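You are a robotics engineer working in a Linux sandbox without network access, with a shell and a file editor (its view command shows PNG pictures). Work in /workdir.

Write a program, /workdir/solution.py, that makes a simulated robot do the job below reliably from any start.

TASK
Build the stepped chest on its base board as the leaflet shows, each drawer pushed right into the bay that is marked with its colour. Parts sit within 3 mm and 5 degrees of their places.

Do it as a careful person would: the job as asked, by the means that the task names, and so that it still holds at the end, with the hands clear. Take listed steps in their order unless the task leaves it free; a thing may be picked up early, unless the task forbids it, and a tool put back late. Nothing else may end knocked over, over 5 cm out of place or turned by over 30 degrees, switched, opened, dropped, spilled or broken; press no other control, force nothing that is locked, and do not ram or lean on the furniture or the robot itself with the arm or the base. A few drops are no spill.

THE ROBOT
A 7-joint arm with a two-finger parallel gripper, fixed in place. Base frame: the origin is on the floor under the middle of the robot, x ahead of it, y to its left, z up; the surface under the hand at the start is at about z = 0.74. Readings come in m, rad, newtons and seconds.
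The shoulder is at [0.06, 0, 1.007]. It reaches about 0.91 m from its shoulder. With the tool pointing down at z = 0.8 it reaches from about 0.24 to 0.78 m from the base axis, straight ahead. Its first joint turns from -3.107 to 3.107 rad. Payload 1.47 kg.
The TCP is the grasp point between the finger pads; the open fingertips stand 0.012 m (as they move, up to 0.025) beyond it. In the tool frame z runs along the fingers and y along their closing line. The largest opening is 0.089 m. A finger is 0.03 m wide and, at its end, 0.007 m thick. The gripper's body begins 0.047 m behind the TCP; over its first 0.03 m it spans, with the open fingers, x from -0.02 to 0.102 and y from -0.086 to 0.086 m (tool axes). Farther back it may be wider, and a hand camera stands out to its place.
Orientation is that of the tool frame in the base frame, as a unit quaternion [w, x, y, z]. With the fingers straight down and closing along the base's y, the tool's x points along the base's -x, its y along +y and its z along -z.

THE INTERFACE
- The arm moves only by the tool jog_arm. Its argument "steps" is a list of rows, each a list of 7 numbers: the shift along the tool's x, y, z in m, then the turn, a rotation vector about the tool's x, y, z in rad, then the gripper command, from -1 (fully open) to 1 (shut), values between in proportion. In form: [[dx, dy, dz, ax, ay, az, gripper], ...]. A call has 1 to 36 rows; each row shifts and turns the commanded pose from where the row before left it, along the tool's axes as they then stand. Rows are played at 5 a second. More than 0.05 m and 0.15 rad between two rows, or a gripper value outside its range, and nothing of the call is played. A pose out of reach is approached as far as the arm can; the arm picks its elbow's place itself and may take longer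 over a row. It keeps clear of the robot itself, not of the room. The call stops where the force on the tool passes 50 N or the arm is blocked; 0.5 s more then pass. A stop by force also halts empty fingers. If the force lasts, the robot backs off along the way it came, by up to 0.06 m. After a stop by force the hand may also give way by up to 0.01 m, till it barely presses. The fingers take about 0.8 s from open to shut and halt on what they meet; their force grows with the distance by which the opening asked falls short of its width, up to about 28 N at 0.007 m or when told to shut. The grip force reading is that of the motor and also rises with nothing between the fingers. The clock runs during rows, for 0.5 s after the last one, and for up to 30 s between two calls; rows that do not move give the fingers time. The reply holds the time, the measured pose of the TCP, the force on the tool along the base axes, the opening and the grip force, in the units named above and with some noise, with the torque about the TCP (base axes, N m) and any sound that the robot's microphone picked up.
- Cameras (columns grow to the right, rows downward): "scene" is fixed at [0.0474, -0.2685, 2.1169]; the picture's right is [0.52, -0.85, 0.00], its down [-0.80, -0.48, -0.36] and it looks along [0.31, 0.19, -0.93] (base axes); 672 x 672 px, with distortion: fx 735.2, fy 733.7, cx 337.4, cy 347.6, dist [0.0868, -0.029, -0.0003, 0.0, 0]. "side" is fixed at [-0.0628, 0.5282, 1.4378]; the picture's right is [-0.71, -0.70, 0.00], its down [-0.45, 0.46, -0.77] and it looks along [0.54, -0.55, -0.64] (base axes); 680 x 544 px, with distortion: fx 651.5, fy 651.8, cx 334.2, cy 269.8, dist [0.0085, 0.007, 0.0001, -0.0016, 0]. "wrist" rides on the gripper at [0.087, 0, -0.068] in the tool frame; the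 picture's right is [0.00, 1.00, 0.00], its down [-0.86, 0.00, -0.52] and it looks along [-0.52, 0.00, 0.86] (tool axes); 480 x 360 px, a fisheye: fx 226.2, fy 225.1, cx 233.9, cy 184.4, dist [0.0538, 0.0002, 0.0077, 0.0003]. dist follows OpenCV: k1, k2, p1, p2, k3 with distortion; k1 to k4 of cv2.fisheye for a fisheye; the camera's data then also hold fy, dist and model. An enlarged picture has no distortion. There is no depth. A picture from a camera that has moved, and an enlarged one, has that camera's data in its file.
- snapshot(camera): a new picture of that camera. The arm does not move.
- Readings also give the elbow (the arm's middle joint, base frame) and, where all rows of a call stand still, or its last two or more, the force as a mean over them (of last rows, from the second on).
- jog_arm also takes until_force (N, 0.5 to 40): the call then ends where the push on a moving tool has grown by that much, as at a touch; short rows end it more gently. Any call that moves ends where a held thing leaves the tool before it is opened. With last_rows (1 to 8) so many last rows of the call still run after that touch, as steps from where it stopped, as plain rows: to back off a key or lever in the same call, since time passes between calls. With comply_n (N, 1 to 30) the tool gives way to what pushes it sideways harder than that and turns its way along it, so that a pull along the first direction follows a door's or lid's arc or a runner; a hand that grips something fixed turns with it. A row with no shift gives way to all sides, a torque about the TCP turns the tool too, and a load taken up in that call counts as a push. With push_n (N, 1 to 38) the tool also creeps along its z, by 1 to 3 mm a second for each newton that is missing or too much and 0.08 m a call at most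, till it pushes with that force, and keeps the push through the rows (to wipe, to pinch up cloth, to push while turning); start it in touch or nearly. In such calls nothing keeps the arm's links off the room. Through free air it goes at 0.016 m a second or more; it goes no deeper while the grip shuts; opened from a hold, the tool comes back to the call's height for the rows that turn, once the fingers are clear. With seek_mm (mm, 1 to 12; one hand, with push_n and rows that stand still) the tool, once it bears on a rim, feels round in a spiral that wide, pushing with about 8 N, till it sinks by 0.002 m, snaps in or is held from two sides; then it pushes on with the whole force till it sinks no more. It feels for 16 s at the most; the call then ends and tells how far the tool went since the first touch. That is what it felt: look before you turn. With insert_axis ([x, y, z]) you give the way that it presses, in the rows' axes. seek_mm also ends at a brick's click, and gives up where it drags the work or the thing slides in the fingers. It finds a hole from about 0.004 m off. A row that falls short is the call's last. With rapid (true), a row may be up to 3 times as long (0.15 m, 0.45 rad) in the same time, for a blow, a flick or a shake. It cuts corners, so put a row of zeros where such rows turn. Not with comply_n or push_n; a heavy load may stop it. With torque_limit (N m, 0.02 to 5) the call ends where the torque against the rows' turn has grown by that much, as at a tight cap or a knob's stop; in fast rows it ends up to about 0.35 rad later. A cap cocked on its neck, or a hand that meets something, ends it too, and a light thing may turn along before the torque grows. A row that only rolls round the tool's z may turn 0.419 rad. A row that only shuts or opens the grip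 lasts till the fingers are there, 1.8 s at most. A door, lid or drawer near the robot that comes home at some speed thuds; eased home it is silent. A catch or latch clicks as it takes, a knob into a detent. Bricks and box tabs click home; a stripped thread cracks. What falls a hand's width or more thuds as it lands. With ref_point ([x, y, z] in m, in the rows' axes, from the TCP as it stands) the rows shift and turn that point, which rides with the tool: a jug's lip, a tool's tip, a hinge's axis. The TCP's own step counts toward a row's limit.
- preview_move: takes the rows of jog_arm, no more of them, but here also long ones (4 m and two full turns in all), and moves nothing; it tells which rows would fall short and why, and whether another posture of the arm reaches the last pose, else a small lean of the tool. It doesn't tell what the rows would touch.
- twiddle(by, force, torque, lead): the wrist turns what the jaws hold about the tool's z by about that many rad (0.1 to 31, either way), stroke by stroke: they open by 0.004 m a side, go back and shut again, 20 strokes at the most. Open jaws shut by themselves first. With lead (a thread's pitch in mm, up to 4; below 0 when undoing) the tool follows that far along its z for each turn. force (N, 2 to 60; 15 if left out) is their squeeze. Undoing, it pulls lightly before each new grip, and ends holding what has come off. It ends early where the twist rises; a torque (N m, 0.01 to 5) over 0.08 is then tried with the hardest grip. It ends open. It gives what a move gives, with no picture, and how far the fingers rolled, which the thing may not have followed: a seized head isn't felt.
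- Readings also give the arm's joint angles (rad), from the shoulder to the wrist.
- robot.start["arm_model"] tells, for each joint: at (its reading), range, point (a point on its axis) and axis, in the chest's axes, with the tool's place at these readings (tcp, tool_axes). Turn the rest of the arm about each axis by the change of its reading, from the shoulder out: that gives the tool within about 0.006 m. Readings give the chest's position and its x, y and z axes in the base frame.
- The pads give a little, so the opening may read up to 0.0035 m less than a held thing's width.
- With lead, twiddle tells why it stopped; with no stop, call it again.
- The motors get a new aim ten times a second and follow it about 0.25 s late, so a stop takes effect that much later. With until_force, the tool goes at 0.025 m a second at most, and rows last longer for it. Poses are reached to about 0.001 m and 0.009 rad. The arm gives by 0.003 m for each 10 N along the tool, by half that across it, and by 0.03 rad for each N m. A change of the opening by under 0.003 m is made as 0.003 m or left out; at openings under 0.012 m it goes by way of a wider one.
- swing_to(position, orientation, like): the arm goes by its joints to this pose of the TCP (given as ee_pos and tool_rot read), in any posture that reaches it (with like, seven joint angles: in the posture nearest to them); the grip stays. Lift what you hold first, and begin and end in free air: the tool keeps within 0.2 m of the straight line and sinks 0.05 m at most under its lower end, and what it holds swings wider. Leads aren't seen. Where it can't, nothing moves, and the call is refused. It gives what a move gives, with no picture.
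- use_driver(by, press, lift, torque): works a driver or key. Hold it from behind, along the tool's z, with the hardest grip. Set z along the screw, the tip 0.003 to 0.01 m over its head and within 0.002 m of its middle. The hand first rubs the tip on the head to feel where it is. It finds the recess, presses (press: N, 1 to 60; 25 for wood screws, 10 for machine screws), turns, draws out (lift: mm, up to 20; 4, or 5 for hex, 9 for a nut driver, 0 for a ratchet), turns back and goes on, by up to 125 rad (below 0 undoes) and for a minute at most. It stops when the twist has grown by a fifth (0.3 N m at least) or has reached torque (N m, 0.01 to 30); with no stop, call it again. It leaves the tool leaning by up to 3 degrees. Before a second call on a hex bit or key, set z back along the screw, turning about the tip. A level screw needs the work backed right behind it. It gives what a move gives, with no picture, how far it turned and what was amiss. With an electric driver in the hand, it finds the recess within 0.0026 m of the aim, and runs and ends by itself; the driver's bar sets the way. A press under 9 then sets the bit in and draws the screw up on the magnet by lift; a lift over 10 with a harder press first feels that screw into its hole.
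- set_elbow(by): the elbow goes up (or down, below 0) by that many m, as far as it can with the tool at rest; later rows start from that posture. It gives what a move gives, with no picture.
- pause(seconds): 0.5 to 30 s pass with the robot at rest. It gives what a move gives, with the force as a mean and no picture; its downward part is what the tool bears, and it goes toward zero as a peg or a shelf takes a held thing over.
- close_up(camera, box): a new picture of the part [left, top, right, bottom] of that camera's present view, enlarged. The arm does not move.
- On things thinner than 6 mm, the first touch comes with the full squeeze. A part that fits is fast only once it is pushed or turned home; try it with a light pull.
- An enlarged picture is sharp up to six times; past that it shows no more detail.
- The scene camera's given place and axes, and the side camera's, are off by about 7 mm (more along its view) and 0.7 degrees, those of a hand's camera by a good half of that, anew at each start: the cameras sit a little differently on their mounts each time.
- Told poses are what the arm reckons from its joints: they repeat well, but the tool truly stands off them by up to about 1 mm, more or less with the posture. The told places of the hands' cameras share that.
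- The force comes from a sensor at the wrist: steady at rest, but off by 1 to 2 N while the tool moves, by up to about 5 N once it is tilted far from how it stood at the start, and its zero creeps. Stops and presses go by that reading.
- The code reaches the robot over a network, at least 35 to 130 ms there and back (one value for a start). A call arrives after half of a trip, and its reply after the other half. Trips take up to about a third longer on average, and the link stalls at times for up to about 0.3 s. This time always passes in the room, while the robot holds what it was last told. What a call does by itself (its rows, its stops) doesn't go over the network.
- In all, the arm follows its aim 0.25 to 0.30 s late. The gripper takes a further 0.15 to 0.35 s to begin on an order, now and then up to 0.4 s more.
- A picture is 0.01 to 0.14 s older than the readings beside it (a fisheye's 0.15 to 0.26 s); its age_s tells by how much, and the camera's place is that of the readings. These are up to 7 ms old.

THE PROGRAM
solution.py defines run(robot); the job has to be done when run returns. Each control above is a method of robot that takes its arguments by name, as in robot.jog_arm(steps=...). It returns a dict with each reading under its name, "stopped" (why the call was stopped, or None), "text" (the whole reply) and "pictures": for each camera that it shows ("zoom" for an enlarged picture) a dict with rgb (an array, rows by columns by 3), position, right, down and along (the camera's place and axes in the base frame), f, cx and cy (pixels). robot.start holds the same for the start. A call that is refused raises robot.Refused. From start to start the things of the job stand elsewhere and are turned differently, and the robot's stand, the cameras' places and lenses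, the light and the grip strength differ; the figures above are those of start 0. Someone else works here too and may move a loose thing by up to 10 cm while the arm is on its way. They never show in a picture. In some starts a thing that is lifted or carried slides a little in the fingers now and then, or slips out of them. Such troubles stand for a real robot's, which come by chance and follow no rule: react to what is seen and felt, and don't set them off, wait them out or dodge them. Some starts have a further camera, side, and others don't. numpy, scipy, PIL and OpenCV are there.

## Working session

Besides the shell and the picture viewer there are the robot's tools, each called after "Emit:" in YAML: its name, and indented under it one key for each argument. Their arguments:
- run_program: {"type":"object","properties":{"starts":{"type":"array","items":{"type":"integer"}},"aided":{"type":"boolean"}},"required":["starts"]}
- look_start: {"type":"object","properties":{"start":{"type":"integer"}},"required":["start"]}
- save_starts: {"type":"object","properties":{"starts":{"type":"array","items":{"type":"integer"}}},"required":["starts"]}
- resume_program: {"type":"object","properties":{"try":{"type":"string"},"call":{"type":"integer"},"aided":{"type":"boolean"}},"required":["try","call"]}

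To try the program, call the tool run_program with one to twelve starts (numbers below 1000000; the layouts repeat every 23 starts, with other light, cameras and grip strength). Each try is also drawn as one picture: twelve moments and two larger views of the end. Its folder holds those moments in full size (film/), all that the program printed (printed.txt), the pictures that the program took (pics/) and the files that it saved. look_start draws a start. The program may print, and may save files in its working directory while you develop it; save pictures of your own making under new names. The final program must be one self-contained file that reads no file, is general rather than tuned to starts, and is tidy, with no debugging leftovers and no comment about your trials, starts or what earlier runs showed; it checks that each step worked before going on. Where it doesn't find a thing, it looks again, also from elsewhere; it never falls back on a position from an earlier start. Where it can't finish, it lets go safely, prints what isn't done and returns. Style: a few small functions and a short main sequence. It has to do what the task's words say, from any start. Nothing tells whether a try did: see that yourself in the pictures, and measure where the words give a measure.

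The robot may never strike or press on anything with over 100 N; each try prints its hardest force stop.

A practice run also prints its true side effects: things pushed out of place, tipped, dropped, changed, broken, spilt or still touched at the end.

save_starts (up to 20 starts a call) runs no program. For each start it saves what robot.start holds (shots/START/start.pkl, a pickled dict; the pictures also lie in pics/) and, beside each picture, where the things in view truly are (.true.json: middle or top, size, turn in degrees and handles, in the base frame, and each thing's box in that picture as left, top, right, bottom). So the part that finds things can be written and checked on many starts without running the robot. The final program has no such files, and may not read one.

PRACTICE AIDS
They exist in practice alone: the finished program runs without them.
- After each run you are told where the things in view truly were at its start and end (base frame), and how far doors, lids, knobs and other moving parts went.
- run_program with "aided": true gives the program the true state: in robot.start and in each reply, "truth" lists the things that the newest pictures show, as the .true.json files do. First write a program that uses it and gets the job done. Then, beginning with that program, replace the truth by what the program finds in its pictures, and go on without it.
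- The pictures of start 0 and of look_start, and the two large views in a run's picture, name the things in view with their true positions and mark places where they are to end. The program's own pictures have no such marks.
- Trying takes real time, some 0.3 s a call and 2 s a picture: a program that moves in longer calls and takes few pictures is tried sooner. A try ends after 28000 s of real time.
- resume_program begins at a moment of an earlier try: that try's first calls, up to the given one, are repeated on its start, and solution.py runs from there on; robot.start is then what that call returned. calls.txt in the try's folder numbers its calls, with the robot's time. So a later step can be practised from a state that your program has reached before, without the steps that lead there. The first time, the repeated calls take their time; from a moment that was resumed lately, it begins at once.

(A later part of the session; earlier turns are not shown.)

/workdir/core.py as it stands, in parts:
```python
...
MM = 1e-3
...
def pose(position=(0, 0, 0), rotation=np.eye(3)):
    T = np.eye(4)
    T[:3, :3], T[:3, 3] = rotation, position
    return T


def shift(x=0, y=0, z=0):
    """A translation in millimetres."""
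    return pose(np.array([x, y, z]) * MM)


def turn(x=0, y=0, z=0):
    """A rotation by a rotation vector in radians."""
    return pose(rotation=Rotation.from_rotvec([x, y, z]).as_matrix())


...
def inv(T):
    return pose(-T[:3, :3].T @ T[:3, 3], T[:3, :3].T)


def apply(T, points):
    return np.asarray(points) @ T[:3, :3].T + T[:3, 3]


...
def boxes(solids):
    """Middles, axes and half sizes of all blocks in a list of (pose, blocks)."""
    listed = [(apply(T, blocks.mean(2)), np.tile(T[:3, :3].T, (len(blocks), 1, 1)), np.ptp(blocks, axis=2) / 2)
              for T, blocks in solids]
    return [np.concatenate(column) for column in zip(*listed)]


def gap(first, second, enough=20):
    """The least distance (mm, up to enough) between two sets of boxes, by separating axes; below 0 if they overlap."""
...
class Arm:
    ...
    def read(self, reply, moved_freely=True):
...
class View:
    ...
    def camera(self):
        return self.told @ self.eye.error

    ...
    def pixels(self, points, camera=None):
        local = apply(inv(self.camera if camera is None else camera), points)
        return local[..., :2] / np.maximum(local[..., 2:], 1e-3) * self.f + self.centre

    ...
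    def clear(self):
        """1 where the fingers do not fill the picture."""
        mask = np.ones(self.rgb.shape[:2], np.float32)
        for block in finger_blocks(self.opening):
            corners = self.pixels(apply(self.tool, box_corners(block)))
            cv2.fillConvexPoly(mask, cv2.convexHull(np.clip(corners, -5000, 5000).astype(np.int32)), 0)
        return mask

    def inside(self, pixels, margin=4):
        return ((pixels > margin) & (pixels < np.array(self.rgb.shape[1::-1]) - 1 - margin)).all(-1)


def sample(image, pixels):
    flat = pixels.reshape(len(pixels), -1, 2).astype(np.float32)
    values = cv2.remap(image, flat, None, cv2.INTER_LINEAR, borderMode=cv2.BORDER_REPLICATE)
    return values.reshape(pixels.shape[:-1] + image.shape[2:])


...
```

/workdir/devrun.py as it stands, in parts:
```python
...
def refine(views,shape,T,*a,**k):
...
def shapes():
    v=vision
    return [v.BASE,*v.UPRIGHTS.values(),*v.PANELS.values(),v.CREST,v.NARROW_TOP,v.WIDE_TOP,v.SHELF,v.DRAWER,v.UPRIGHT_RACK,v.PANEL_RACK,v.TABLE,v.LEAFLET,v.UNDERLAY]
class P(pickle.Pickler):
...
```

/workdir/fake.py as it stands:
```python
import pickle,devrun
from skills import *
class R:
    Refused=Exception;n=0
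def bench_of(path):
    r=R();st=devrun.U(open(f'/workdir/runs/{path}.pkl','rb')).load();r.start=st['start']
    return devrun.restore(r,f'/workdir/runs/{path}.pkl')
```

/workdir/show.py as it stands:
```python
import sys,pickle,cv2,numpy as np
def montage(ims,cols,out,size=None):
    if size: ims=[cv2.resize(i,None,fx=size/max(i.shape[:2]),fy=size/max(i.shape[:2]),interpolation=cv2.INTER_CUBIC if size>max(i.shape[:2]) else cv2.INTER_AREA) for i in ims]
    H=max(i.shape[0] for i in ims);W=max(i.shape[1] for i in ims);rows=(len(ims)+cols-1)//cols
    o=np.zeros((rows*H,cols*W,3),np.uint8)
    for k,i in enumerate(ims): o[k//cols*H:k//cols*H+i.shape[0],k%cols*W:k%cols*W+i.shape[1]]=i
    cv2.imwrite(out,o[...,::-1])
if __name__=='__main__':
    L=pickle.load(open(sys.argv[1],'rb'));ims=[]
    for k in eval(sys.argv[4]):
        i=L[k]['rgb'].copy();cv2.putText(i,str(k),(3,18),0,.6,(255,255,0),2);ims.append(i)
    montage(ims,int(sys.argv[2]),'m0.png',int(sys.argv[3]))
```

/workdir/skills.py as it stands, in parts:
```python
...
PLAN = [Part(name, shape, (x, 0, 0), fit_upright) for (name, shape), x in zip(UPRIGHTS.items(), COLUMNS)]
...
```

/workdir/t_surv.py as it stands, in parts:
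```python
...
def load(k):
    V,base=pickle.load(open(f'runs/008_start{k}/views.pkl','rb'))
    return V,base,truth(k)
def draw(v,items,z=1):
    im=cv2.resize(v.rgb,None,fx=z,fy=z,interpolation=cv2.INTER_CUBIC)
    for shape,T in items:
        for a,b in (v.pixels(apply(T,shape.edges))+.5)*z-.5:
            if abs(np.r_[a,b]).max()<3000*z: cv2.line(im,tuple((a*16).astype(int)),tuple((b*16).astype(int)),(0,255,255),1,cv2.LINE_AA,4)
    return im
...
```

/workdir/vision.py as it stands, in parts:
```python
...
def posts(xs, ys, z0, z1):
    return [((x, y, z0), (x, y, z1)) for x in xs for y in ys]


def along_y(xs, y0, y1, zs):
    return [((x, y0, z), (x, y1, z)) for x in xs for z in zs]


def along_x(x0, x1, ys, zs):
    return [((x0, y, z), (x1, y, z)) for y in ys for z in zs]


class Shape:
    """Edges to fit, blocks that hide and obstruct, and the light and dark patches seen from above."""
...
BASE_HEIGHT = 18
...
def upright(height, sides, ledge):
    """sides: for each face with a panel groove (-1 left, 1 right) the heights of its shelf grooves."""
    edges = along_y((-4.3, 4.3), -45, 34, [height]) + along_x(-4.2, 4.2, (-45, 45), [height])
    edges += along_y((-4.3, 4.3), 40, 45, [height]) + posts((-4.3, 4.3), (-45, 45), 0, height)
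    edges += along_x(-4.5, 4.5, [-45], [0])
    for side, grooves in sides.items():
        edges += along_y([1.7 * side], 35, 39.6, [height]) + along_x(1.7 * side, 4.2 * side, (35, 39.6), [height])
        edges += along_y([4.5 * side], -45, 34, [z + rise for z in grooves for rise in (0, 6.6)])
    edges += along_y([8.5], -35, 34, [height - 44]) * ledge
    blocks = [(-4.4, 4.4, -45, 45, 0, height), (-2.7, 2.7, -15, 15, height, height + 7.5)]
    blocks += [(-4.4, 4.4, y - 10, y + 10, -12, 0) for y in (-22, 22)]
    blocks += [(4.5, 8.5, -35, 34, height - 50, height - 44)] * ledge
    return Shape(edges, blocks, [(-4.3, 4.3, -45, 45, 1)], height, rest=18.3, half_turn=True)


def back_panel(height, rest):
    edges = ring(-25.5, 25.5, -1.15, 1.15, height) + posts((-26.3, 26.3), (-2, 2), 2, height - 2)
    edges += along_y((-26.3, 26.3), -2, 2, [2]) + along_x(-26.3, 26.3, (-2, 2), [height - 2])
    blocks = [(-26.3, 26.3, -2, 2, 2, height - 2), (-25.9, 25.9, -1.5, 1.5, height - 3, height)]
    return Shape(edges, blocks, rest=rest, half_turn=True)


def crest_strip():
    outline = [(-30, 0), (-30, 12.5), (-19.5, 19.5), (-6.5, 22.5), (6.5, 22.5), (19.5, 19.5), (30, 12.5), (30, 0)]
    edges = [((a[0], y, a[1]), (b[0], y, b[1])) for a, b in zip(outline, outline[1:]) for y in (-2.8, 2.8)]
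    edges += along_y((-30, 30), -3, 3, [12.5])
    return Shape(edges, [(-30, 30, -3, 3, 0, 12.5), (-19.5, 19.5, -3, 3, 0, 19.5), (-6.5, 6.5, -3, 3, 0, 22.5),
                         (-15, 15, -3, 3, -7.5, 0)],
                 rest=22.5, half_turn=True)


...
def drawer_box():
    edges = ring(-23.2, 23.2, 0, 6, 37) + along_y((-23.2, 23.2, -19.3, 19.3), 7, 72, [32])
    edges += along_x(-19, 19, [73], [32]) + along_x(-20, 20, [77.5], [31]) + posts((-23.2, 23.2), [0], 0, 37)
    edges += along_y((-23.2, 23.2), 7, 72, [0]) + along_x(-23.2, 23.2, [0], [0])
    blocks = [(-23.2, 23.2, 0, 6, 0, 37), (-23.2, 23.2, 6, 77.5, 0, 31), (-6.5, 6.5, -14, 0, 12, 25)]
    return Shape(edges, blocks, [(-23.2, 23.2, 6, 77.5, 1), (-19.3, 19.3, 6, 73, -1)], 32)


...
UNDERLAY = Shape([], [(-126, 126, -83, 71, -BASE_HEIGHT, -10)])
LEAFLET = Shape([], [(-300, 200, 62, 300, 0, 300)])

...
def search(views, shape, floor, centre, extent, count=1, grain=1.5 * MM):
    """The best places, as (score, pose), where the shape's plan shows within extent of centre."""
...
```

View /workdir/m0.png

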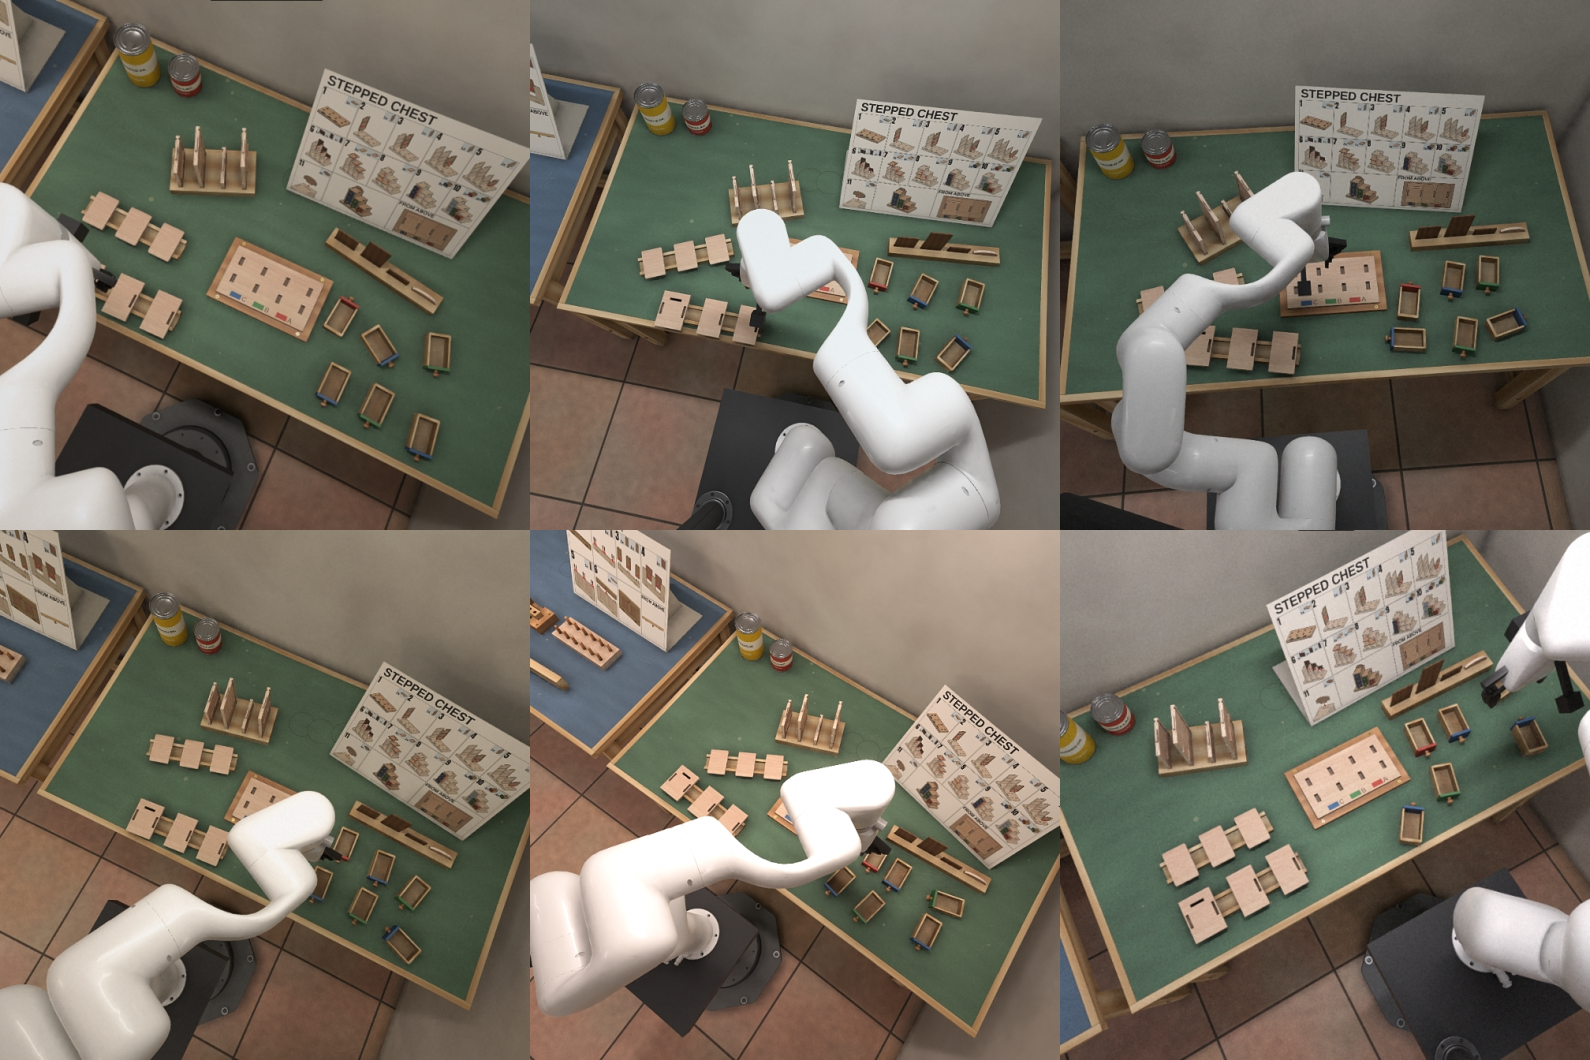

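```bash
cd /workdir; cat > t13.py <<'E'
from t_surv import *
ims=[]
for k in (0,3,5,6,8,11):
    V,base,tr=load(k)
    grid=np.dstack(np.meshgrid(np.arange(-600,600,1.5),np.arange(450,-250,-1.5),-BASE_HEIGHT))
    P=apply(base,grid*MM);acc=[]
    for v in V:
        px=v.pixels(P);ok=v.inside(px)&(sample(v.clear(),px)>.99)
        acc.append(np.where(ok[...,None],sample(v.smooth,px)**2,np.nan))
    im=np.nan_to_num(np.nanmean(acc,0)).clip(0,255).astype(np.uint8).copy()
    for x in range(-500,600,100):
        for y in range(-200,450,100): cv2.circle(im,(int((x+600)/1.5),int((450-y)/1.5)),2,(255,255,0),-1)
    ims.append(im)
cv2.imwrite('m0.png',np.vstack([np.hstack(ims[i:i+2]) for i in (0,2,4)])[...,::-1])
E
python3 t13.py 2>&1 | grep -v Warn
```

```text
  im=np.nan_to_num(np.nanmean(acc,0)).clip(0,255).astype(np.uint8).copy()
```

View /workdir/m0.png

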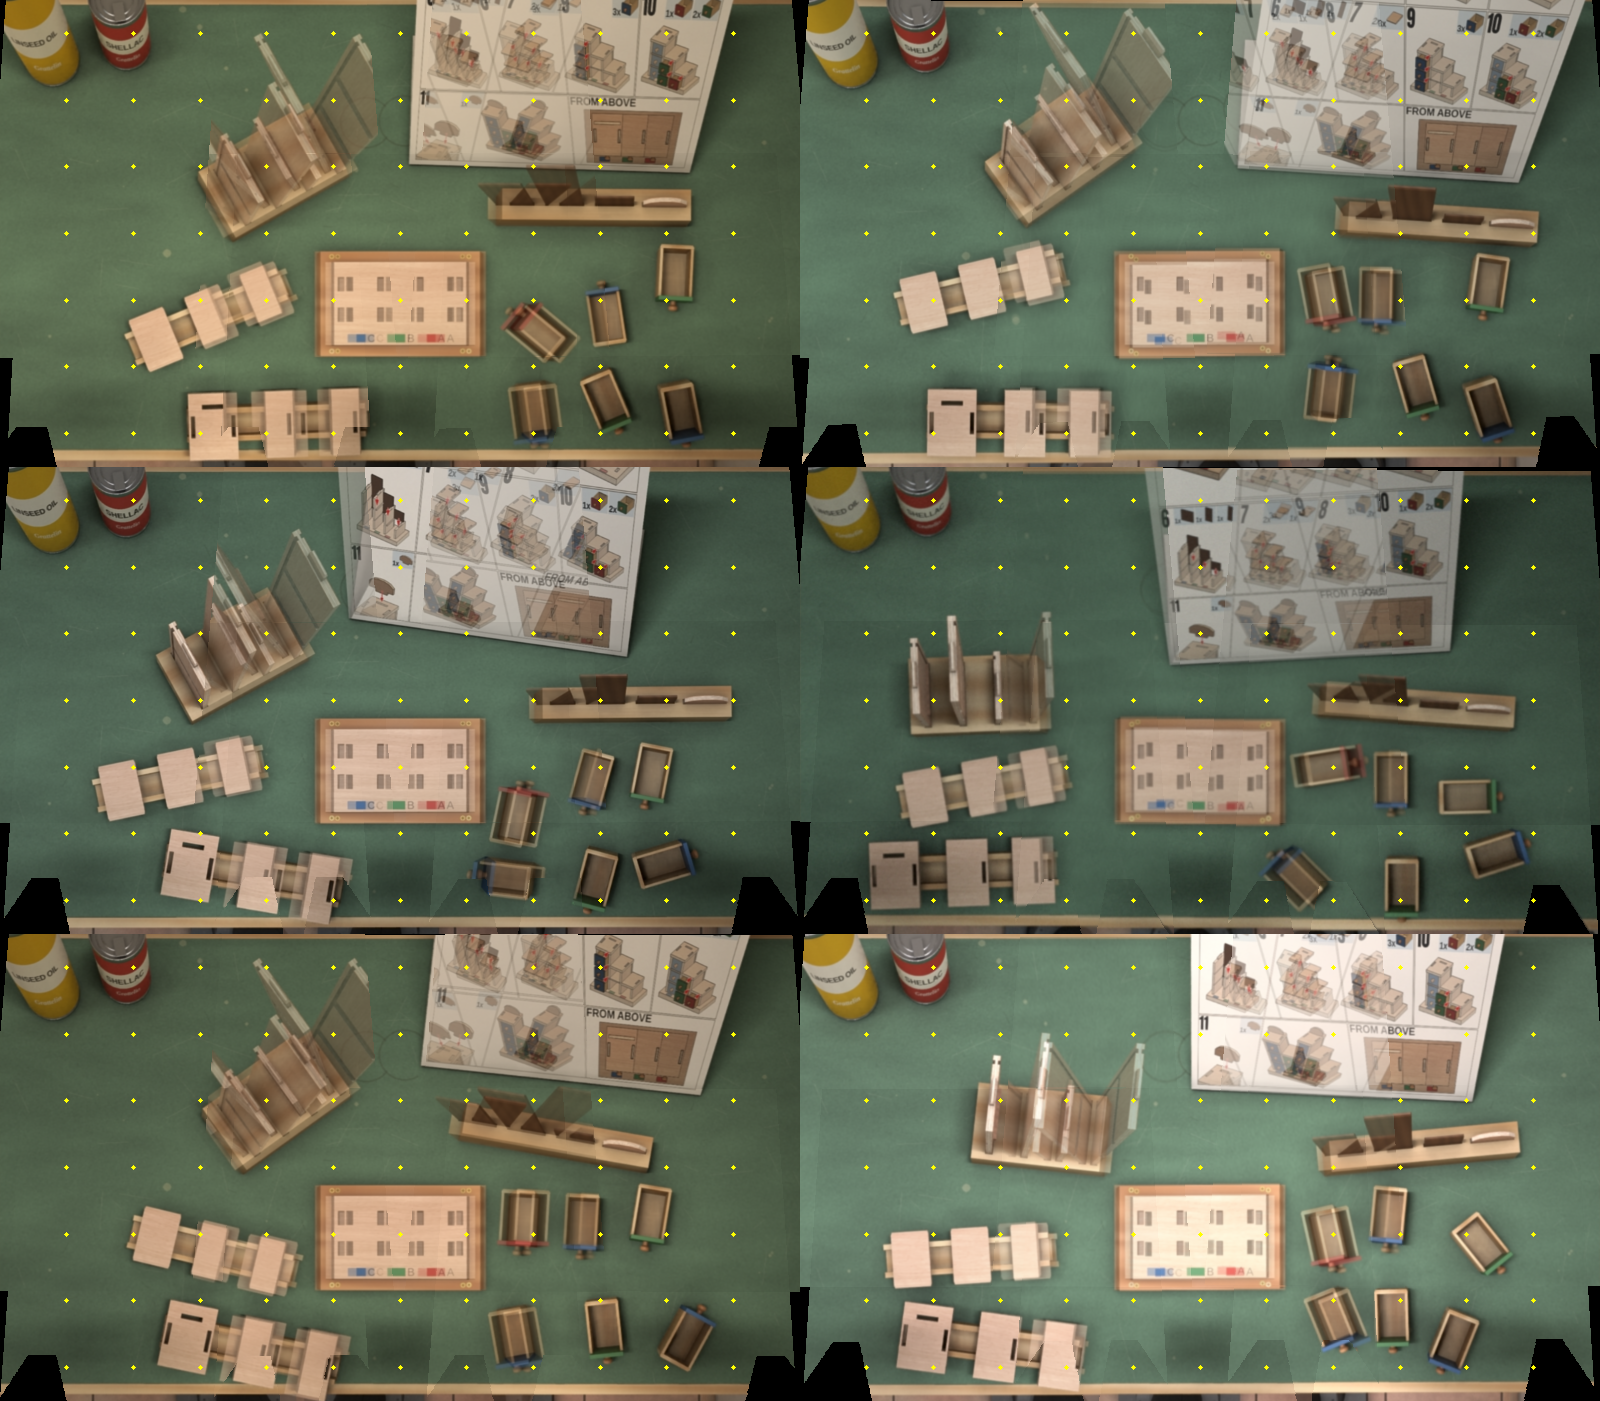

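```bash
cd /workdir
python3 - <<'E'
import re
s=open('vision.py').read()
s=s.replace('''    edges += along_y([8.5], -35, 34, [height - 44]) * ledge
''','''        edges += posts([4.5 * side], (35, 39.6), 0, height)
    edges += along_y([8.5], -35, 34, (height - 44, height - 50)) * ledge
    for y0, y1 in ((-45, -32), (-12, 12), (32, 45)):
        edges += along_y((-4.5, 4.5), y0, y1, [0])
    edges += posts((-4.5, 4.5), (-32, -12, 12, 32), -9, 0) + posts((-2.6, 2.6), (-15, 15), height, height + 5)
    edges += along_y((-3, 3), -29, -15, [-12]) + along_y((-3, 3), 15, 29, [-12]) + along_y((-1.5, 1.5), -13, 13, [height + 7.5])
''')
s=s.replace('''    edges += along_y((-30, 30), -3, 3, [12.5])
''','''    edges += along_y((-30, 30), -3, 3, [12.5]) + along_x(-30, -15, (-3, 3), [0]) + along_x(15, 30, (-3, 3), [0])
    edges += posts((-15, 15), (-3, 3), -5, 0) + along_x(-13, 13, (-2, 2), [-7.5])
''')
s=s.replace('''    edges += along_y((-26.3, 26.3), -2, 2, [2]) + along_x(-26.3, 26.3, (-2, 2), [height - 2])
    blocks = [(-26.3, 26.3, -2, 2, 2, height - 2), (-25.9, 25.9, -1.5, 1.5, height - 3, height)]''','''    edges += along_y((-26.3, 26.3), -2, 2, [2]) + along_x(-26.3, 26.3, (-2, 2), [height - 2])
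    edges += along_x(-25.5, 25.5, (-1.15, 1.15), [0])
    blocks = [(-26.3, 26.3, -2, 2, 2, height - 2), (-25.9, 25.9, -1.5, 1.5, 0, height)]''')
s=s.replace('''along_x(-23.2, 23.2, [0], [0])
''','''along_x(-23.2, 23.2, (0, 6), [0])
    edges += along_x(-20, 20, [77.5], [1]) + posts((-23.2, 23.2), [6], 0, 37) + posts((-21, 21), [77.5], 1, 31)
''')
s=s.replace('''LEAFLET = Shape([], [(-300, 200, 62, 300, 0, 300)])''','''RAILS = Shape([], [(-50, 50, -23, 23, -21, -0.5)])
LEAFLET = Shape([], [(-215, 215, -4, 200, -50, 300)], [(-210, 210, 0, 120, 1)])''')
open('vision.py','w').write(s)
E
cat > hunt.py <<'E'
from scipy.ndimage import distance_transform_edt
from vision import *


# ---------------------------------------------------------------- finding a part that lies anyhow

def unit(vectors):
    return vectors / (np.linalg.norm(vectors, axis=-1, keepdims=True) + 1e-12)


def straight_edges(view):
    """The straight edges in a picture: base-frame rays through their ends, and a map of their directions."""
    detector = cv2.createLineSegmentDetector(quant=1.2)
    found = [detector.detect(np.uint8(view.smooth[..., channel] * 16))[0] for channel in (0, 1)]
    ends = np.concatenate([np.zeros((0, 1, 4))] + [lines for lines in found if lines is not None]).reshape(-1, 2, 2)
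    ends = ends[np.linalg.norm(ends[:, 0] - ends[:, 1], axis=1) > 10]
    directions = np.zeros(view.rgb.shape[:2] + (2,), np.float32)
    for a, b in ends:
        cv2.line(directions, np.int32(a * 16), np.int32(b * 16), unit(b - a).tolist(), 2, shift=4)
    rays = np.dstack([(ends - view.centre) / view.f, np.ones(ends.shape[:2])]) @ view.camera[:3, :3].T
    return rays, directions


def shown_share(view, directions, lines):
    """How much of each base-frame line runs along straight edges of the picture."""
    ends = view.pixels(lines)
    spots = np.rint(np.linspace(ends[:, 0], ends[:, 1], 7, axis=1)[:, 1:-1]).astype(int)
    shown = view.inside(spots)
    along = (directions[spots[..., 1] * shown, spots[..., 0] * shown] * unit(ends[:, 1:] - ends[:, :1])).sum(-1)
    return (abs(along) > 0.995).mean(1)


def depth_in(points, solids):
    """How deep (mm) each point lies in the solids; below 0 outside them."""
    middles, axes, halves = boxes(solids)
    local = np.einsum("bij,...bj->...bi", axes, points[..., None, :] - middles)
    return (halves - abs(local)).min(-1).max(-1) / MM


def lines_in_space(views, floor, known):
    """Straight edges that the pictures agree on and that do not lie on the known solids, the longest first."""
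    edges, found = [(view, *straight_edges(view)) for view in views], []
    for view, own, _ in edges:
        others = [entry for entry in edges if entry[0] is not view]
        normals = [unit(np.cross(rays[:, 0], rays[:, 1])) for _, rays, _ in others]
        offsets = [normal @ (other.camera - view.camera)[:3, 3] for normal, (other, _, _) in zip(normals, others)]
        depths = (np.concatenate(offsets) / (own @ np.concatenate(normals).T + 1e-12)).swapaxes(1, 2)
        heights = view.camera[2, 3] + own[:, None, :, 2] * depths - floor
        segment, partner = np.nonzero(((heights > -4 * MM) & (heights < 200 * MM)).all(-1))
        lines = view.camera[:3, 3] + own[segment] * depths[segment, partner, :, None]
        scores = sum(shown_share(other, directions, lines) for other, _, directions in others)
        for k in np.unique(segment[scores > 0.6 * len(others)]):
            mine = np.nonzero(segment == k)[0]
            best = mine[scores[mine] > scores[mine].max() - 0.1]
            found.append(lines[best[np.argsort(lines[best, :, 2].sum(1))[len(best) // 2]]])
    lines = np.reshape(sorted(found, key=lambda line: -np.linalg.norm(line[1] - line[0])), (-1, 2, 3))
    inner = np.linspace(lines[:, 0], lines[:, 1], 5, axis=1)[:, 1:-1]
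    kept, covered = [], depth_in(inner, known).min(1) > -2
    for k, (a, b) in enumerate(lines):
        if not covered[k]:
            kept.append(k)
            foot = a + np.clip((inner - a) @ (b - a) / ((b - a) @ (b - a)), 0, 1)[..., None] * (b - a)
            covered |= np.linalg.norm(inner - foot, axis=-1).max(1) < 2.5 * MM
    return lines[kept]
E
cat > t11.py <<'E'
import devrun,time,sys
from t_surv import *
from hunt import *
from skills import PLAN
import fake
def scenes(run):
    L,V,X=devrun.load(run);b=fake.bench_of('018_start4/cp2')
    for n,p,vs,s in X:
        s=[x for x in s if abs(x[1][0,2,1]-.3)>1e-6]
        s+=[(h.pose,RAILS.blocks) for h in b.homes if 'board' in h.name]+[(b.chest@shift(165,195,-18)@turn(z=0),LEAFLET.blocks)]
        yield n,p,vs,s,s[0][0][2,3]
if __name__=='__main__':
  ims=[]
  for i,(n,p,vs,s,floor) in enumerate(scenes(sys.argv[1])):
    t=time.time()
    lines=lines_in_space(vs,floor,s)
    im=vs[0].rgb.copy()
    for l in lines:
        a,b=vs[0].pixels(l);h=(l[:,2].mean()-floor)/.06
        cv2.line(im,tuple((a*16).astype(int)),tuple((b*16).astype(int)),(int(min(255,h*255)),255-int(min(255,h*255)),255),1,cv2.LINE_AA,4)
    print(i,n,len(lines),round(time.time()-t,1))
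    ims.append(cv2.resize(im,(360,360),interpolation=cv2.INTER_AREA))
  montage(ims,4,'m0.png')
E
sed -i 's/v.LEAFLET,v.UNDERLAY\]/v.LEAFLET,v.UNDERLAY,v.RAILS]/' devrun.py; python3 t11.py 022_start4
```

```text
0 left bay drawer 181 1.2
1 middle bay drawer 210 2.8
2 right bay drawer 260 2.7
3 medium upright 191 1.9
4 short upright 229 3.3
5 tall back panel 264 2.9
6 medium back panel 238 4.8
7 short back panel 200 3.5
8 crest strip 270 1.2
9 shelf board 154 1.0
```

View /workdir/m0.png

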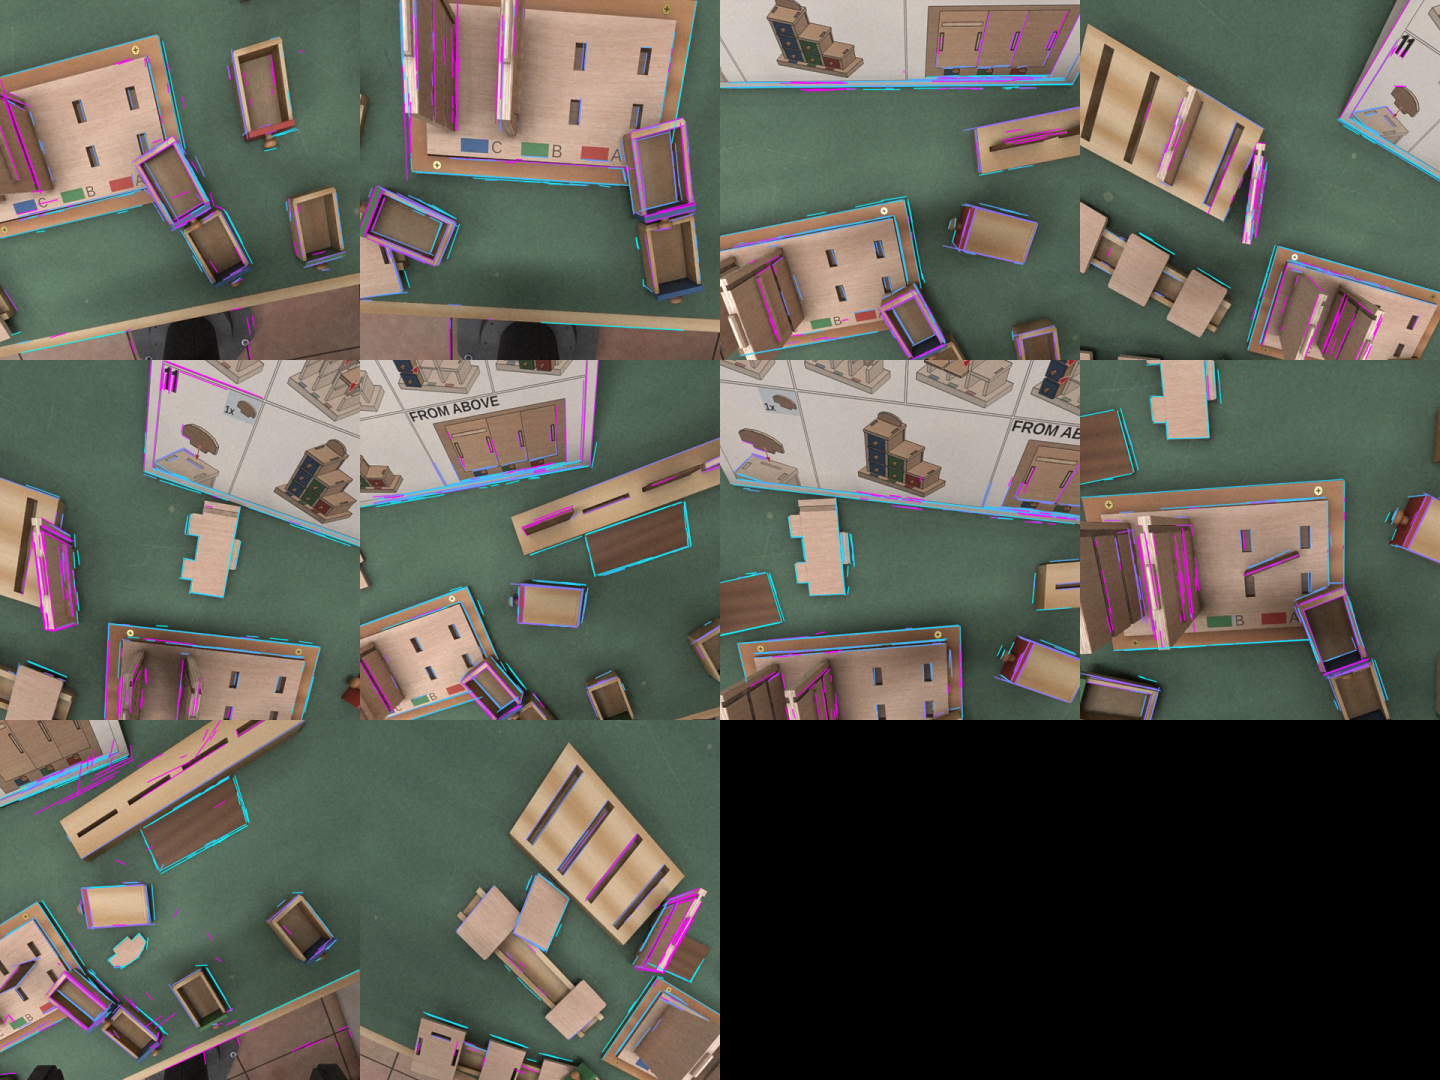

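```bash
cd /workdir; cat >> hunt.py <<'E'


def corners_of(lines):
    """For each two lines that meet at right angles: a frame along them, and how far each runs both ways (m)."""
    way = unit(lines[:, 1] - lines[:, 0])
    i, j = np.nonzero(abs(way @ way.T) < 0.15)
    z = unit(np.cross(way[i], way[j]))
    axes = np.stack([way[i], np.cross(z, way[i]), z], -1)
    first, second = (lines[i] - lines[i, :1]) @ axes, (lines[j] - lines[i, :1]) @ axes
    origin = second.mean(1) * [1, 0, 0.5]
    frames = np.tile(np.eye(4), (len(i), 1, 1))
    frames[:, :3, :3], frames[:, :3, 3] = axes, lines[i, 0] + (axes @ origin[..., None])[..., 0]
    runs = np.c_[first[..., 0] - origin[:, :1], second[..., 1]] * [-1, 1, -1, 1]
    meet = (runs.min(1) > -20 * MM) & (abs(origin[:, 2]) < 2.5 * MM)
    return frames[meet], runs[meet]


def pose_guesses(lines, shape, count):
    """Distinct poses that lay the shape's edges on much of these lines, each with its score."""
    edges = shape.edges[np.linalg.norm(shape.edges[:, 1] - shape.edges[:, 0], axis=1) > 6 * MM]
    seen, seen_runs = corners_of(lines)
    own, runs = corners_of(np.concatenate([edges, edges[:, ::-1]]))
    i, j = np.nonzero((seen_runs[:, None] < runs + 5 * MM).all(-1))
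    if not len(i):
        return []
    backs = own[j] @ np.linalg.inv(seen[i])
    marks = (np.c_[shape.corners[[0, 3, 5]], np.ones(3)] @ np.linalg.inv(backs).swapaxes(1, 2))[..., :3].reshape(-1, 9)
    distinct = np.unique(np.rint(marks / (4 * MM)), axis=0, return_index=True)[1]
    low = shape.corners.min(0) - 6 * MM
    free = np.ones(np.int32(np.ptp(shape.corners, axis=0) / MM + 13), bool)
    free[tuple(np.int32((np.linspace(edges[:, 0], edges[:, 1], 200) - low) / MM).reshape(-1, 3).T)] = False
    nearness = np.maximum(0, 1 - distance_transform_edt(free) / 4)
    lengths, scores = np.linalg.norm(lines[:, 1] - lines[:, 0], axis=1), []
    points = np.linspace(lines[:, 0], lines[:, 1], 5)[1:-1].reshape(-1, 3)
    for some in np.array_split(backs[distinct], len(distinct) // 2000 + 1):
        cells = np.clip(np.int32(((some[:, :3, :3] @ points.T).T + some[:, :3, 3].T - low[:, None]) / MM).swapaxes(0, 1),
                        0, np.reshape(free.shape, (3, 1, 1)) - 1)
        scores += list(lengths @ nearness[tuple(cells)].reshape(3, len(lines), -1).min(0))
    print(len(lines), len(seen), len(own), len(backs), len(distinct), end=" ")
    guesses, scores = [], np.array(scores)
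    while len(guesses) < count and scores.max() > 0:
        k = distinct[scores.argmax()]
        guesses.append((scores.max(), inv(backs[k])))
        scores[abs(marks[distinct] - marks[k]).max(1) < 6 * MM] = 0
    return guesses


def flips(shape, T):
    """The pose and those turned over about the shape's middle."""
    middle = pose(shape.corners.mean(0))
    return [T] + [T @ middle @ turn(*axis * np.pi) @ inv(middle) for axis in np.eye(3)]


def best_fit(views, shape, guesses, known, reaches):
    """Of the weighted guesses the one that the pictures bear out best, fitted, with its support."""
    best, obstacles = (0, None, 0), boxes(known)
    for weight, T in guesses:
        T, support = refine(views, shape, T, (4, 4, 4, 80, 80, 80), reaches, known, shape.corners.mean(0))
        DEBUG.append((weight, support, gap(boxes([(T, shape.blocks)]), obstacles), T))
        if -3 < gap(boxes([(T, shape.blocks)]), obstacles) < 4 and weight * support > best[0]:
            best = weight * support, T, support
    return best[1:]
DEBUG=[]
E
cat > t14.py <<'E'
from t11 import *
SH={p.name:p.shape for p in PLAN}
ims=[];found=[]
for i,(n,p,vs,s,floor) in enumerate(scenes(sys.argv[1])):
    t=time.time();sh=SH[n];s=s+found
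    lines=lines_in_space(vs,floor,s);t1=time.time()
    G=pose_guesses(lines,sh,24);t2=time.time();DEBUG.clear()
    T,sup=best_fit(vs,sh,[(w**.3,T) for w,T in G],s,(4,2.5,1.5,1.2))
    print(i,n,f'{sup:.2f} t {t1-t:.1f} {t2-t1:.1f} {time.time()-t2:.1f}')
    print('   ',' '.join(f"{w**(1/.3):.2f}/{u:.2f}/{g:.0f}"+('*' if T is not None and np.linalg.norm(apply(P,sh.corners.mean(0))-apply(T,sh.corners.mean(0)))<.004 else '') for w,u,g,P in DEBUG[:14]))
    im=draw(vs[0],[(sh,T)] if T is not None else [])
    if T is not None: found.append((T,sh.blocks))
    ims.append(cv2.resize(im,(360,360),interpolation=cv2.INTER_AREA))
montage(ims,4,'m0.png')
E
python3 t14.py 022_start4
```

```text
181 158 432 4188 3420 0 left bay drawer 0.88 t 1.4 0.1 1.8
    0.38/0.88/-2* 0.25/0.43/17 0.24/0.79/-8 0.24/0.47/8 0.22/0.68/-1 0.21/0.68/-7 0.17/0.88/-2* 0.16/0.42/18 0.16/0.71/-16 0.15/0.58/-14 0.15/0.34/2 0.15/0.78/-13 0.15/0.71/-7 0.15/0.55/-11
181 191 432 4858 4209 1 middle bay drawer 0.00 t 3.2 0.1 2.3
    0.38/0.95/-4 0.30/0.47/20 0.26/0.48/20 0.26/0.50/18 0.25/0.77/-7 0.23/0.85/-4 0.21/0.79/-8 0.20/0.96/-4 0.20/0.59/-4 0.18/0.36/20 0.17/0.76/-7 0.17/0.39/20 0.17/0.49/20 0.16/0.76/-4
236 345 432 8512 7645 2 right bay drawer 0.91 t 2.9 0.2 2.0
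    0.35/0.91/-0* 0.20/0.73/0* 0.18/0.65/-15 0.16/0.53/-32 0.15/0.43/-6 0.14/0.71/-16 0.14/0.64/-15 0.13/0.43/-19 0.13/0.44/-2 0.13/0.52/-30 0.13/0.38/-5 0.12/0.33/-30 0.12/0.38/1 0.12/0.38/-12
191 138 608 2472 2261 3 medium upright 0.96 t 2.1 0.1 2.7
    0.36/0.96/-0* 0.28/0.56/3 0.28/0.65/-0 0.27/0.80/-0* 0.26/0.60/6 0.24/0.73/7 0.24/0.65/5 0.24/0.53/8 0.24/0.60/4 0.23/0.65/5 0.23/0.66/4 0.22/0.72/-0 0.22/0.53/-1 0.22/0.81/-0
197 245 432 1844 1688 4 short upright 0.00 t 3.4 0.1 2.1
    0.23/0.96/-14 0.23/0.83/-14 0.19/0.82/-14 0.18/0.83/-14 0.16/0.95/-14 0.16/0.95/-14 0.14/0.49/-63 0.14/0.47/-4 0.13/0.45/-66 0.12/0.95/-14 0.12/0.83/-14 0.12/0.95/-14 0.12/0.66/-14 0.11/0.46/-53
230 320 192 7576 4821 5 tall back panel 0.95 t 3.2 0.1 2.0
    0.53/0.94/1* 0.51/0.95/-0* 0.48/0.95/0* 0.48/0.94/1* 0.45/0.94/-0* 0.43/0.95/1* 0.43/0.96/1* 0.43/0.94/1* 0.39/0.95/-0* 0.38/0.95/0* 0.38/0.95/0* 0.38/0.94/1* 0.36/0.94/1* 0.36/0.95/0*
220 238 192 5648 3424 6 medium back panel 0.94 t 4.8 0.1 1.6
    0.26/0.89/-1* 0.26/0.94/-2* 0.23/0.91/2* 0.23/0.91/-1* 0.23/0.89/-3* 0.22/0.95/-3* 0.18/0.65/-20 0.18/0.58/-20 0.18/0.95/-2* 0.17/0.61/-20 0.15/0.88/-1* 0.15/0.73/-14 0.15/0.76/-17 0.15/0.68/-29
159 117 192 1816 1071 7 short back panel 0.68 t 3.6 0.0 1.5
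    0.11/0.71/-3 0.11/0.68/-1* 0.11/0.69/-3* 0.10/0.68/-3 0.08/0.79/5 0.08/0.76/5 0.08/0.60/20 0.08/0.62/20 0.08/0.65/20 0.08/0.66/20 0.08/0.70/4 0.07/0.58/19 0.07/0.64/20 0.07/0.72/4
233 98 96 216 184 8 crest strip 0.91 t 1.2 0.0 1.0
    0.14/0.91/-0* 0.13/0.81/-1* 0.11/0.90/-1* 0.11/0.89/-1* 0.09/0.90/-0* 0.08/0.85/-1* 0.06/0.84/-1* 0.06/0.93/-0* 0.05/0.82/-1* 0.05/0.87/-1* 0.05/0.86/-20 0.05/0.31/-1 0.04/0.81/-10 0.04/0.32/-1
112 57 128 400 303 9 shelf board 0.91 t 1.0 0.0 1.4
    0.29/0.91/-0* 0.28/0.91/-0* 0.25/0.88/-1* 0.25/0.88/-1* 0.20/0.92/-1* 0.20/0.92/-1* 0.20/0.88/-1* 0.18/0.88/-1* 0.18/0.91/-0* 0.18/0.92/-1* 0.17/0.92/-0* 0.17/0.87/-1* 0.15/0.69/-5* 0.15/0.87/-1*
```

View /workdir/m0.png

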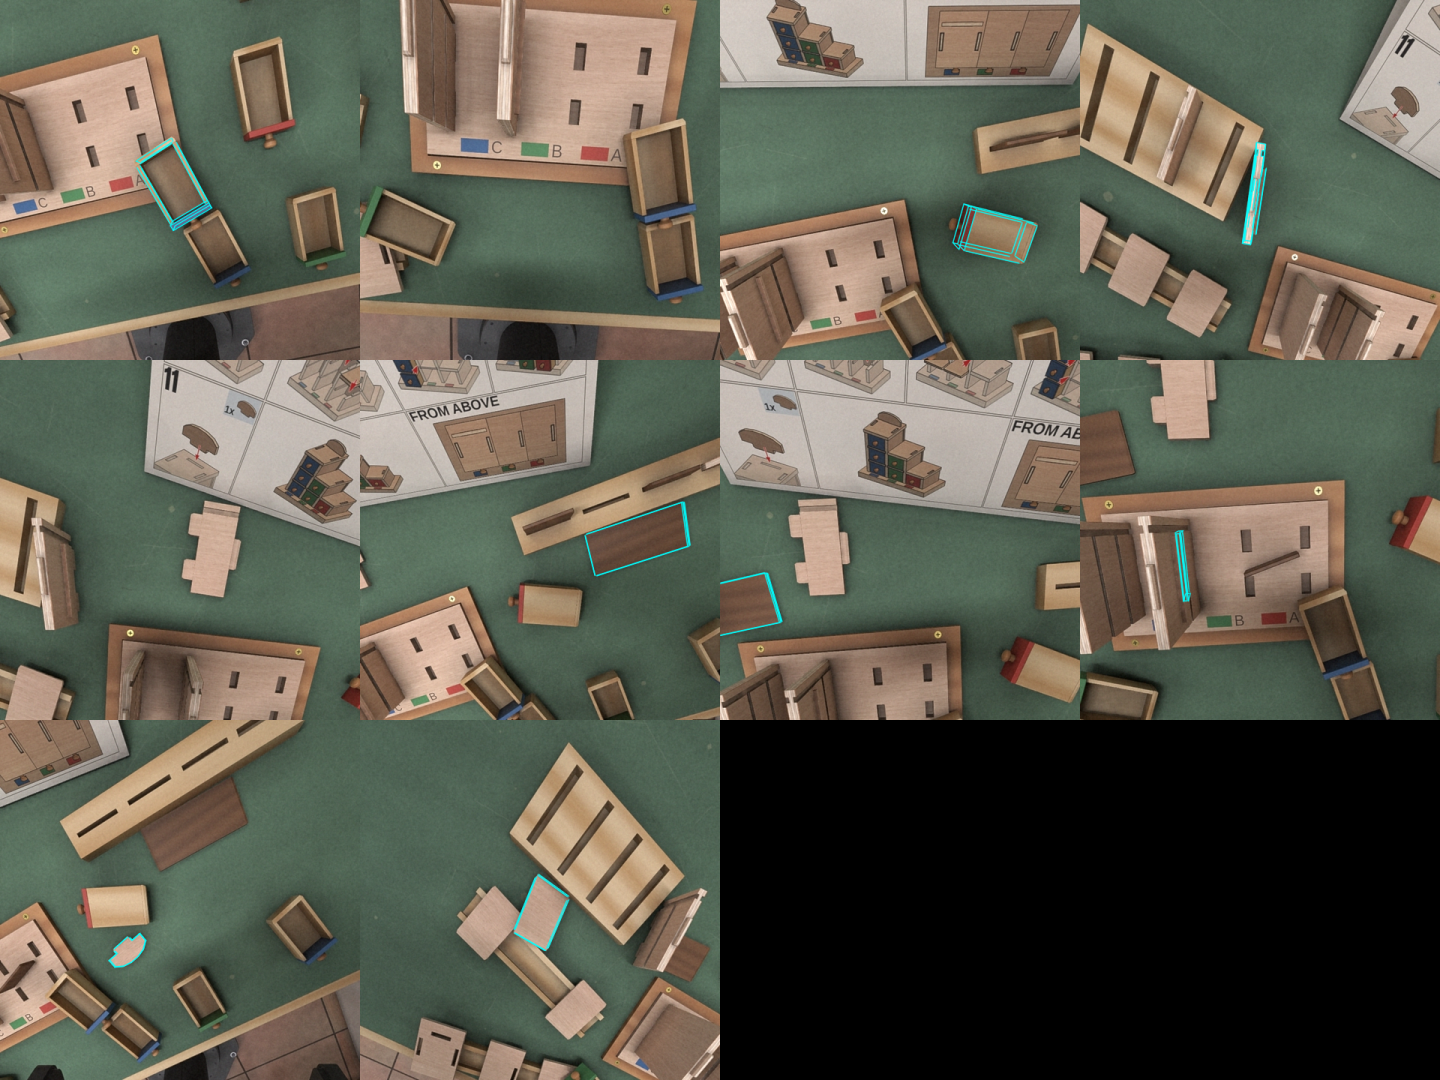

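```bash
cd /workdir; python3 - <<'E'
s=open('hunt.py').read()
a=s.index('def pose_guesses');b=s.index('def flips')
s=s[:a]+'''def frames_along(lines):
    """For each line a frame at its middle with x along it, and its length."""
    run = lines[:, 1] - lines[:, 0]
    x, y = unit(run), unit(np.cross(run, [0.36, 0.48, 0.8]))
    frames = np.tile(np.eye(4), (len(lines), 1, 1))
    frames[:, :3] = np.stack([x, y, np.cross(x, y), lines.mean(1)], -1)
    return frames, np.linalg.norm(run, axis=1)


def matching_poses(lines, edges):
    """Poses that lay a corner of the edges on a corner of the lines, or an edge on a line as long as itself."""
    both_ways = np.concatenate([edges, edges[:, ::-1]])
    (seen, seen_runs), (own, runs) = corners_of(lines), corners_of(both_ways)
    i, j = np.nonzero((seen_runs[:, None] < runs + 5 * MM).all(-1))
    poses = [seen[i] @ np.linalg.inv(own[j])]
    (seen, seen_lengths), (own, lengths) = frames_along(lines), frames_along(both_ways)
    i, j = np.nonzero((abs(seen_lengths[:, None] - lengths) < 5 * MM) & (lengths > 25 * MM))
    return np.concatenate(poses + [seen[i] @ turn(roll) @ np.linalg.inv(own[j]) for roll in np.arange(0, 2 * np.pi, 0.2)])


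def pose_guesses(lines, shape, count):
    """Distinct poses that lay the shape's edges on much of these lines, each with the length that it explains."""
    edges = shape.edges[np.linalg.norm(shape.edges[:, 1] - shape.edges[:, 0], axis=1) > 6 * MM]
    poses, size, low = matching_poses(lines, edges), np.ptp(shape.corners, axis=0), shape.corners.min(0) - 6 * MM
    free = np.ones(np.int32(size / MM + 13), bool)
    free[tuple(np.int32((np.linspace(edges[:, 0], edges[:, 1], 200) - low) / MM).reshape(-1, 3).T)] = False
    nearness = np.maximum(0, 1 - distance_transform_edt(free) / 4)
    points, lengths = np.linspace(lines[:, 0], lines[:, 1], 5)[1:-1].reshape(-1, 3), frames_along(lines)[1]
    scores = np.zeros(len(poses) + 1)
    for some in np.array_split(np.arange(len(poses)), len(poses) // 1000 + 1):
        cells = np.clip(np.int32(((points - poses[some, None, :3, 3]) @ poses[some, :3, :3] - low) / MM), 0, np.array(free.shape) - 1)
        scores[some] = lengths @ nearness[tuple(cells.T)].reshape(3, len(lines), len(some)).min(0)
    axes, guesses = poses[:, :3, :3], []
    outlines = np.c_[poses[:, :3] @ [*shape.corners.mean(0), 1], (axes * size @ axes.swapaxes(1, 2)).reshape(-1, 9) / 2]
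    while len(guesses) < count and scores.max() > 0:
        k = scores.argmax()
        guesses.append((scores[k], poses[k]))
        scores[:-1][abs(outlines - outlines[k]).max(1) < 6 * MM] = 0
    return guesses


'''+s[b:]
a=s.index('def best_fit')
s=s[:a]+'''def best_fit(views, shape, guesses, known, reaches):
    """Of the weighted guesses the one that the pictures bear out best and that rests on something, with its support."""
    best, obstacles = (0, None, 0), boxes(known)
    for weight, T in guesses:
        T, support = refine(views, shape, T, (4, 4, 4, 80, 80, 80), reaches, known, shape.corners.mean(0))
        amiss = max(0, abs(gap(boxes([(T, shape.blocks)]), obstacles)) - 3)
        DEBUG.append((weight, support, gap(boxes([(T, shape.blocks)]), obstacles), T))
        if weight * (support - amiss / 40) > best[0]:
            best = weight * (support - amiss / 40), T, support - amiss / 40
    return best[1:]
DEBUG=[]
'''
open('hunt.py','w').write(s)
s=open('vision.py').read()
s=s.replace('''LEAFLET = Shape([], [(-215, 215, -4, 200, -50, 300)], [(-210, 210, 0, 120, 1)])''','''LEAFLET = Shape(along_x(-210, 210, [-60], [0]) + posts((-210, 210), [-60], 0, 250), [(-215, 215, -64, 150, -60, 300)],
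                [(-210, 210, -60, 60, 1)], half_turn=True)''')
open('vision.py','w').write(s)
E
cat > t15.py <<'E'
from t_surv import *
import devrun
ims=[]
for k in (0,3,5,6,8,11):
    V,base,tr=load(k);floor=base[2,3]-.018;t=time.time()
    R=search(V,LEAFLET,floor,apply(base,[.17,.25,0]),np.array([.16,.4]),2,grain=4*MM)
    o=[]
    for lean in (.15,.2,.25,.3,.35):
        T0=R[0][1]@shift(y=-60)@turn(x=-lean)@shift(y=60)
        T,sup=refine(V,LEAFLET,T0,(10,10,.1,100,.5,50),(8,5,3,2,1.2,1.2),pivot=(0,-.06,0));o.append(f'{np.arcsin(-T[2,1]):.3f}/{sup:.2f}')
    print(k,[round(r[0],2) for r in R],apply(inv(base)@R[0][1],[0,-.06,0])*1e3,apply(inv(base)@T,[0,-.06,0])*1e3,*o,round(time.time()-t,1))
    ims.append(draw(V[3],[(LEAFLET,T)]))
montage(ims,6,'m1.png')
E
python3 t15.py
```

```text
0 [0.62, 0.46] [223.6 202.1 -18. ] [223.6 202.1 -18. ] 0.150/0.00 0.200/0.00 0.250/0.00 0.300/0.00 0.350/0.00 0.3
3 [0.57, 0.52] [274.5 187.3 -18. ] [274.5 187.3 -18. ] 0.150/0.00 0.200/0.00 0.250/0.00 0.300/0.00 0.350/0.00 0.3
5 [0.61, 0.43] [132.6 198.7 -18. ] [132.6 198.7 -18. ] 0.150/0.00 0.200/0.00 0.250/0.00 0.300/0.00 0.350/0.00 0.3
6 [0.6, 0.44] [165.7 162.2 -18. ] [165.7 162.2 -18. ] 0.150/0.00 0.200/0.00 0.250/0.00 0.300/0.00 0.350/0.00 0.3
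8 [0.48, 0.33] [240.  234.3 -18. ] [240.  234.3 -18. ] 0.150/0.00 0.200/0.00 0.250/0.00 0.300/0.00 0.350/0.00 0.3
11 [0.62, 0.47] [194.  210.3 -18. ] [194.  210.3 -18. ] 0.150/0.00 0.200/0.00 0.250/0.00 0.300/0.00 0.350/0.00 0.3
```

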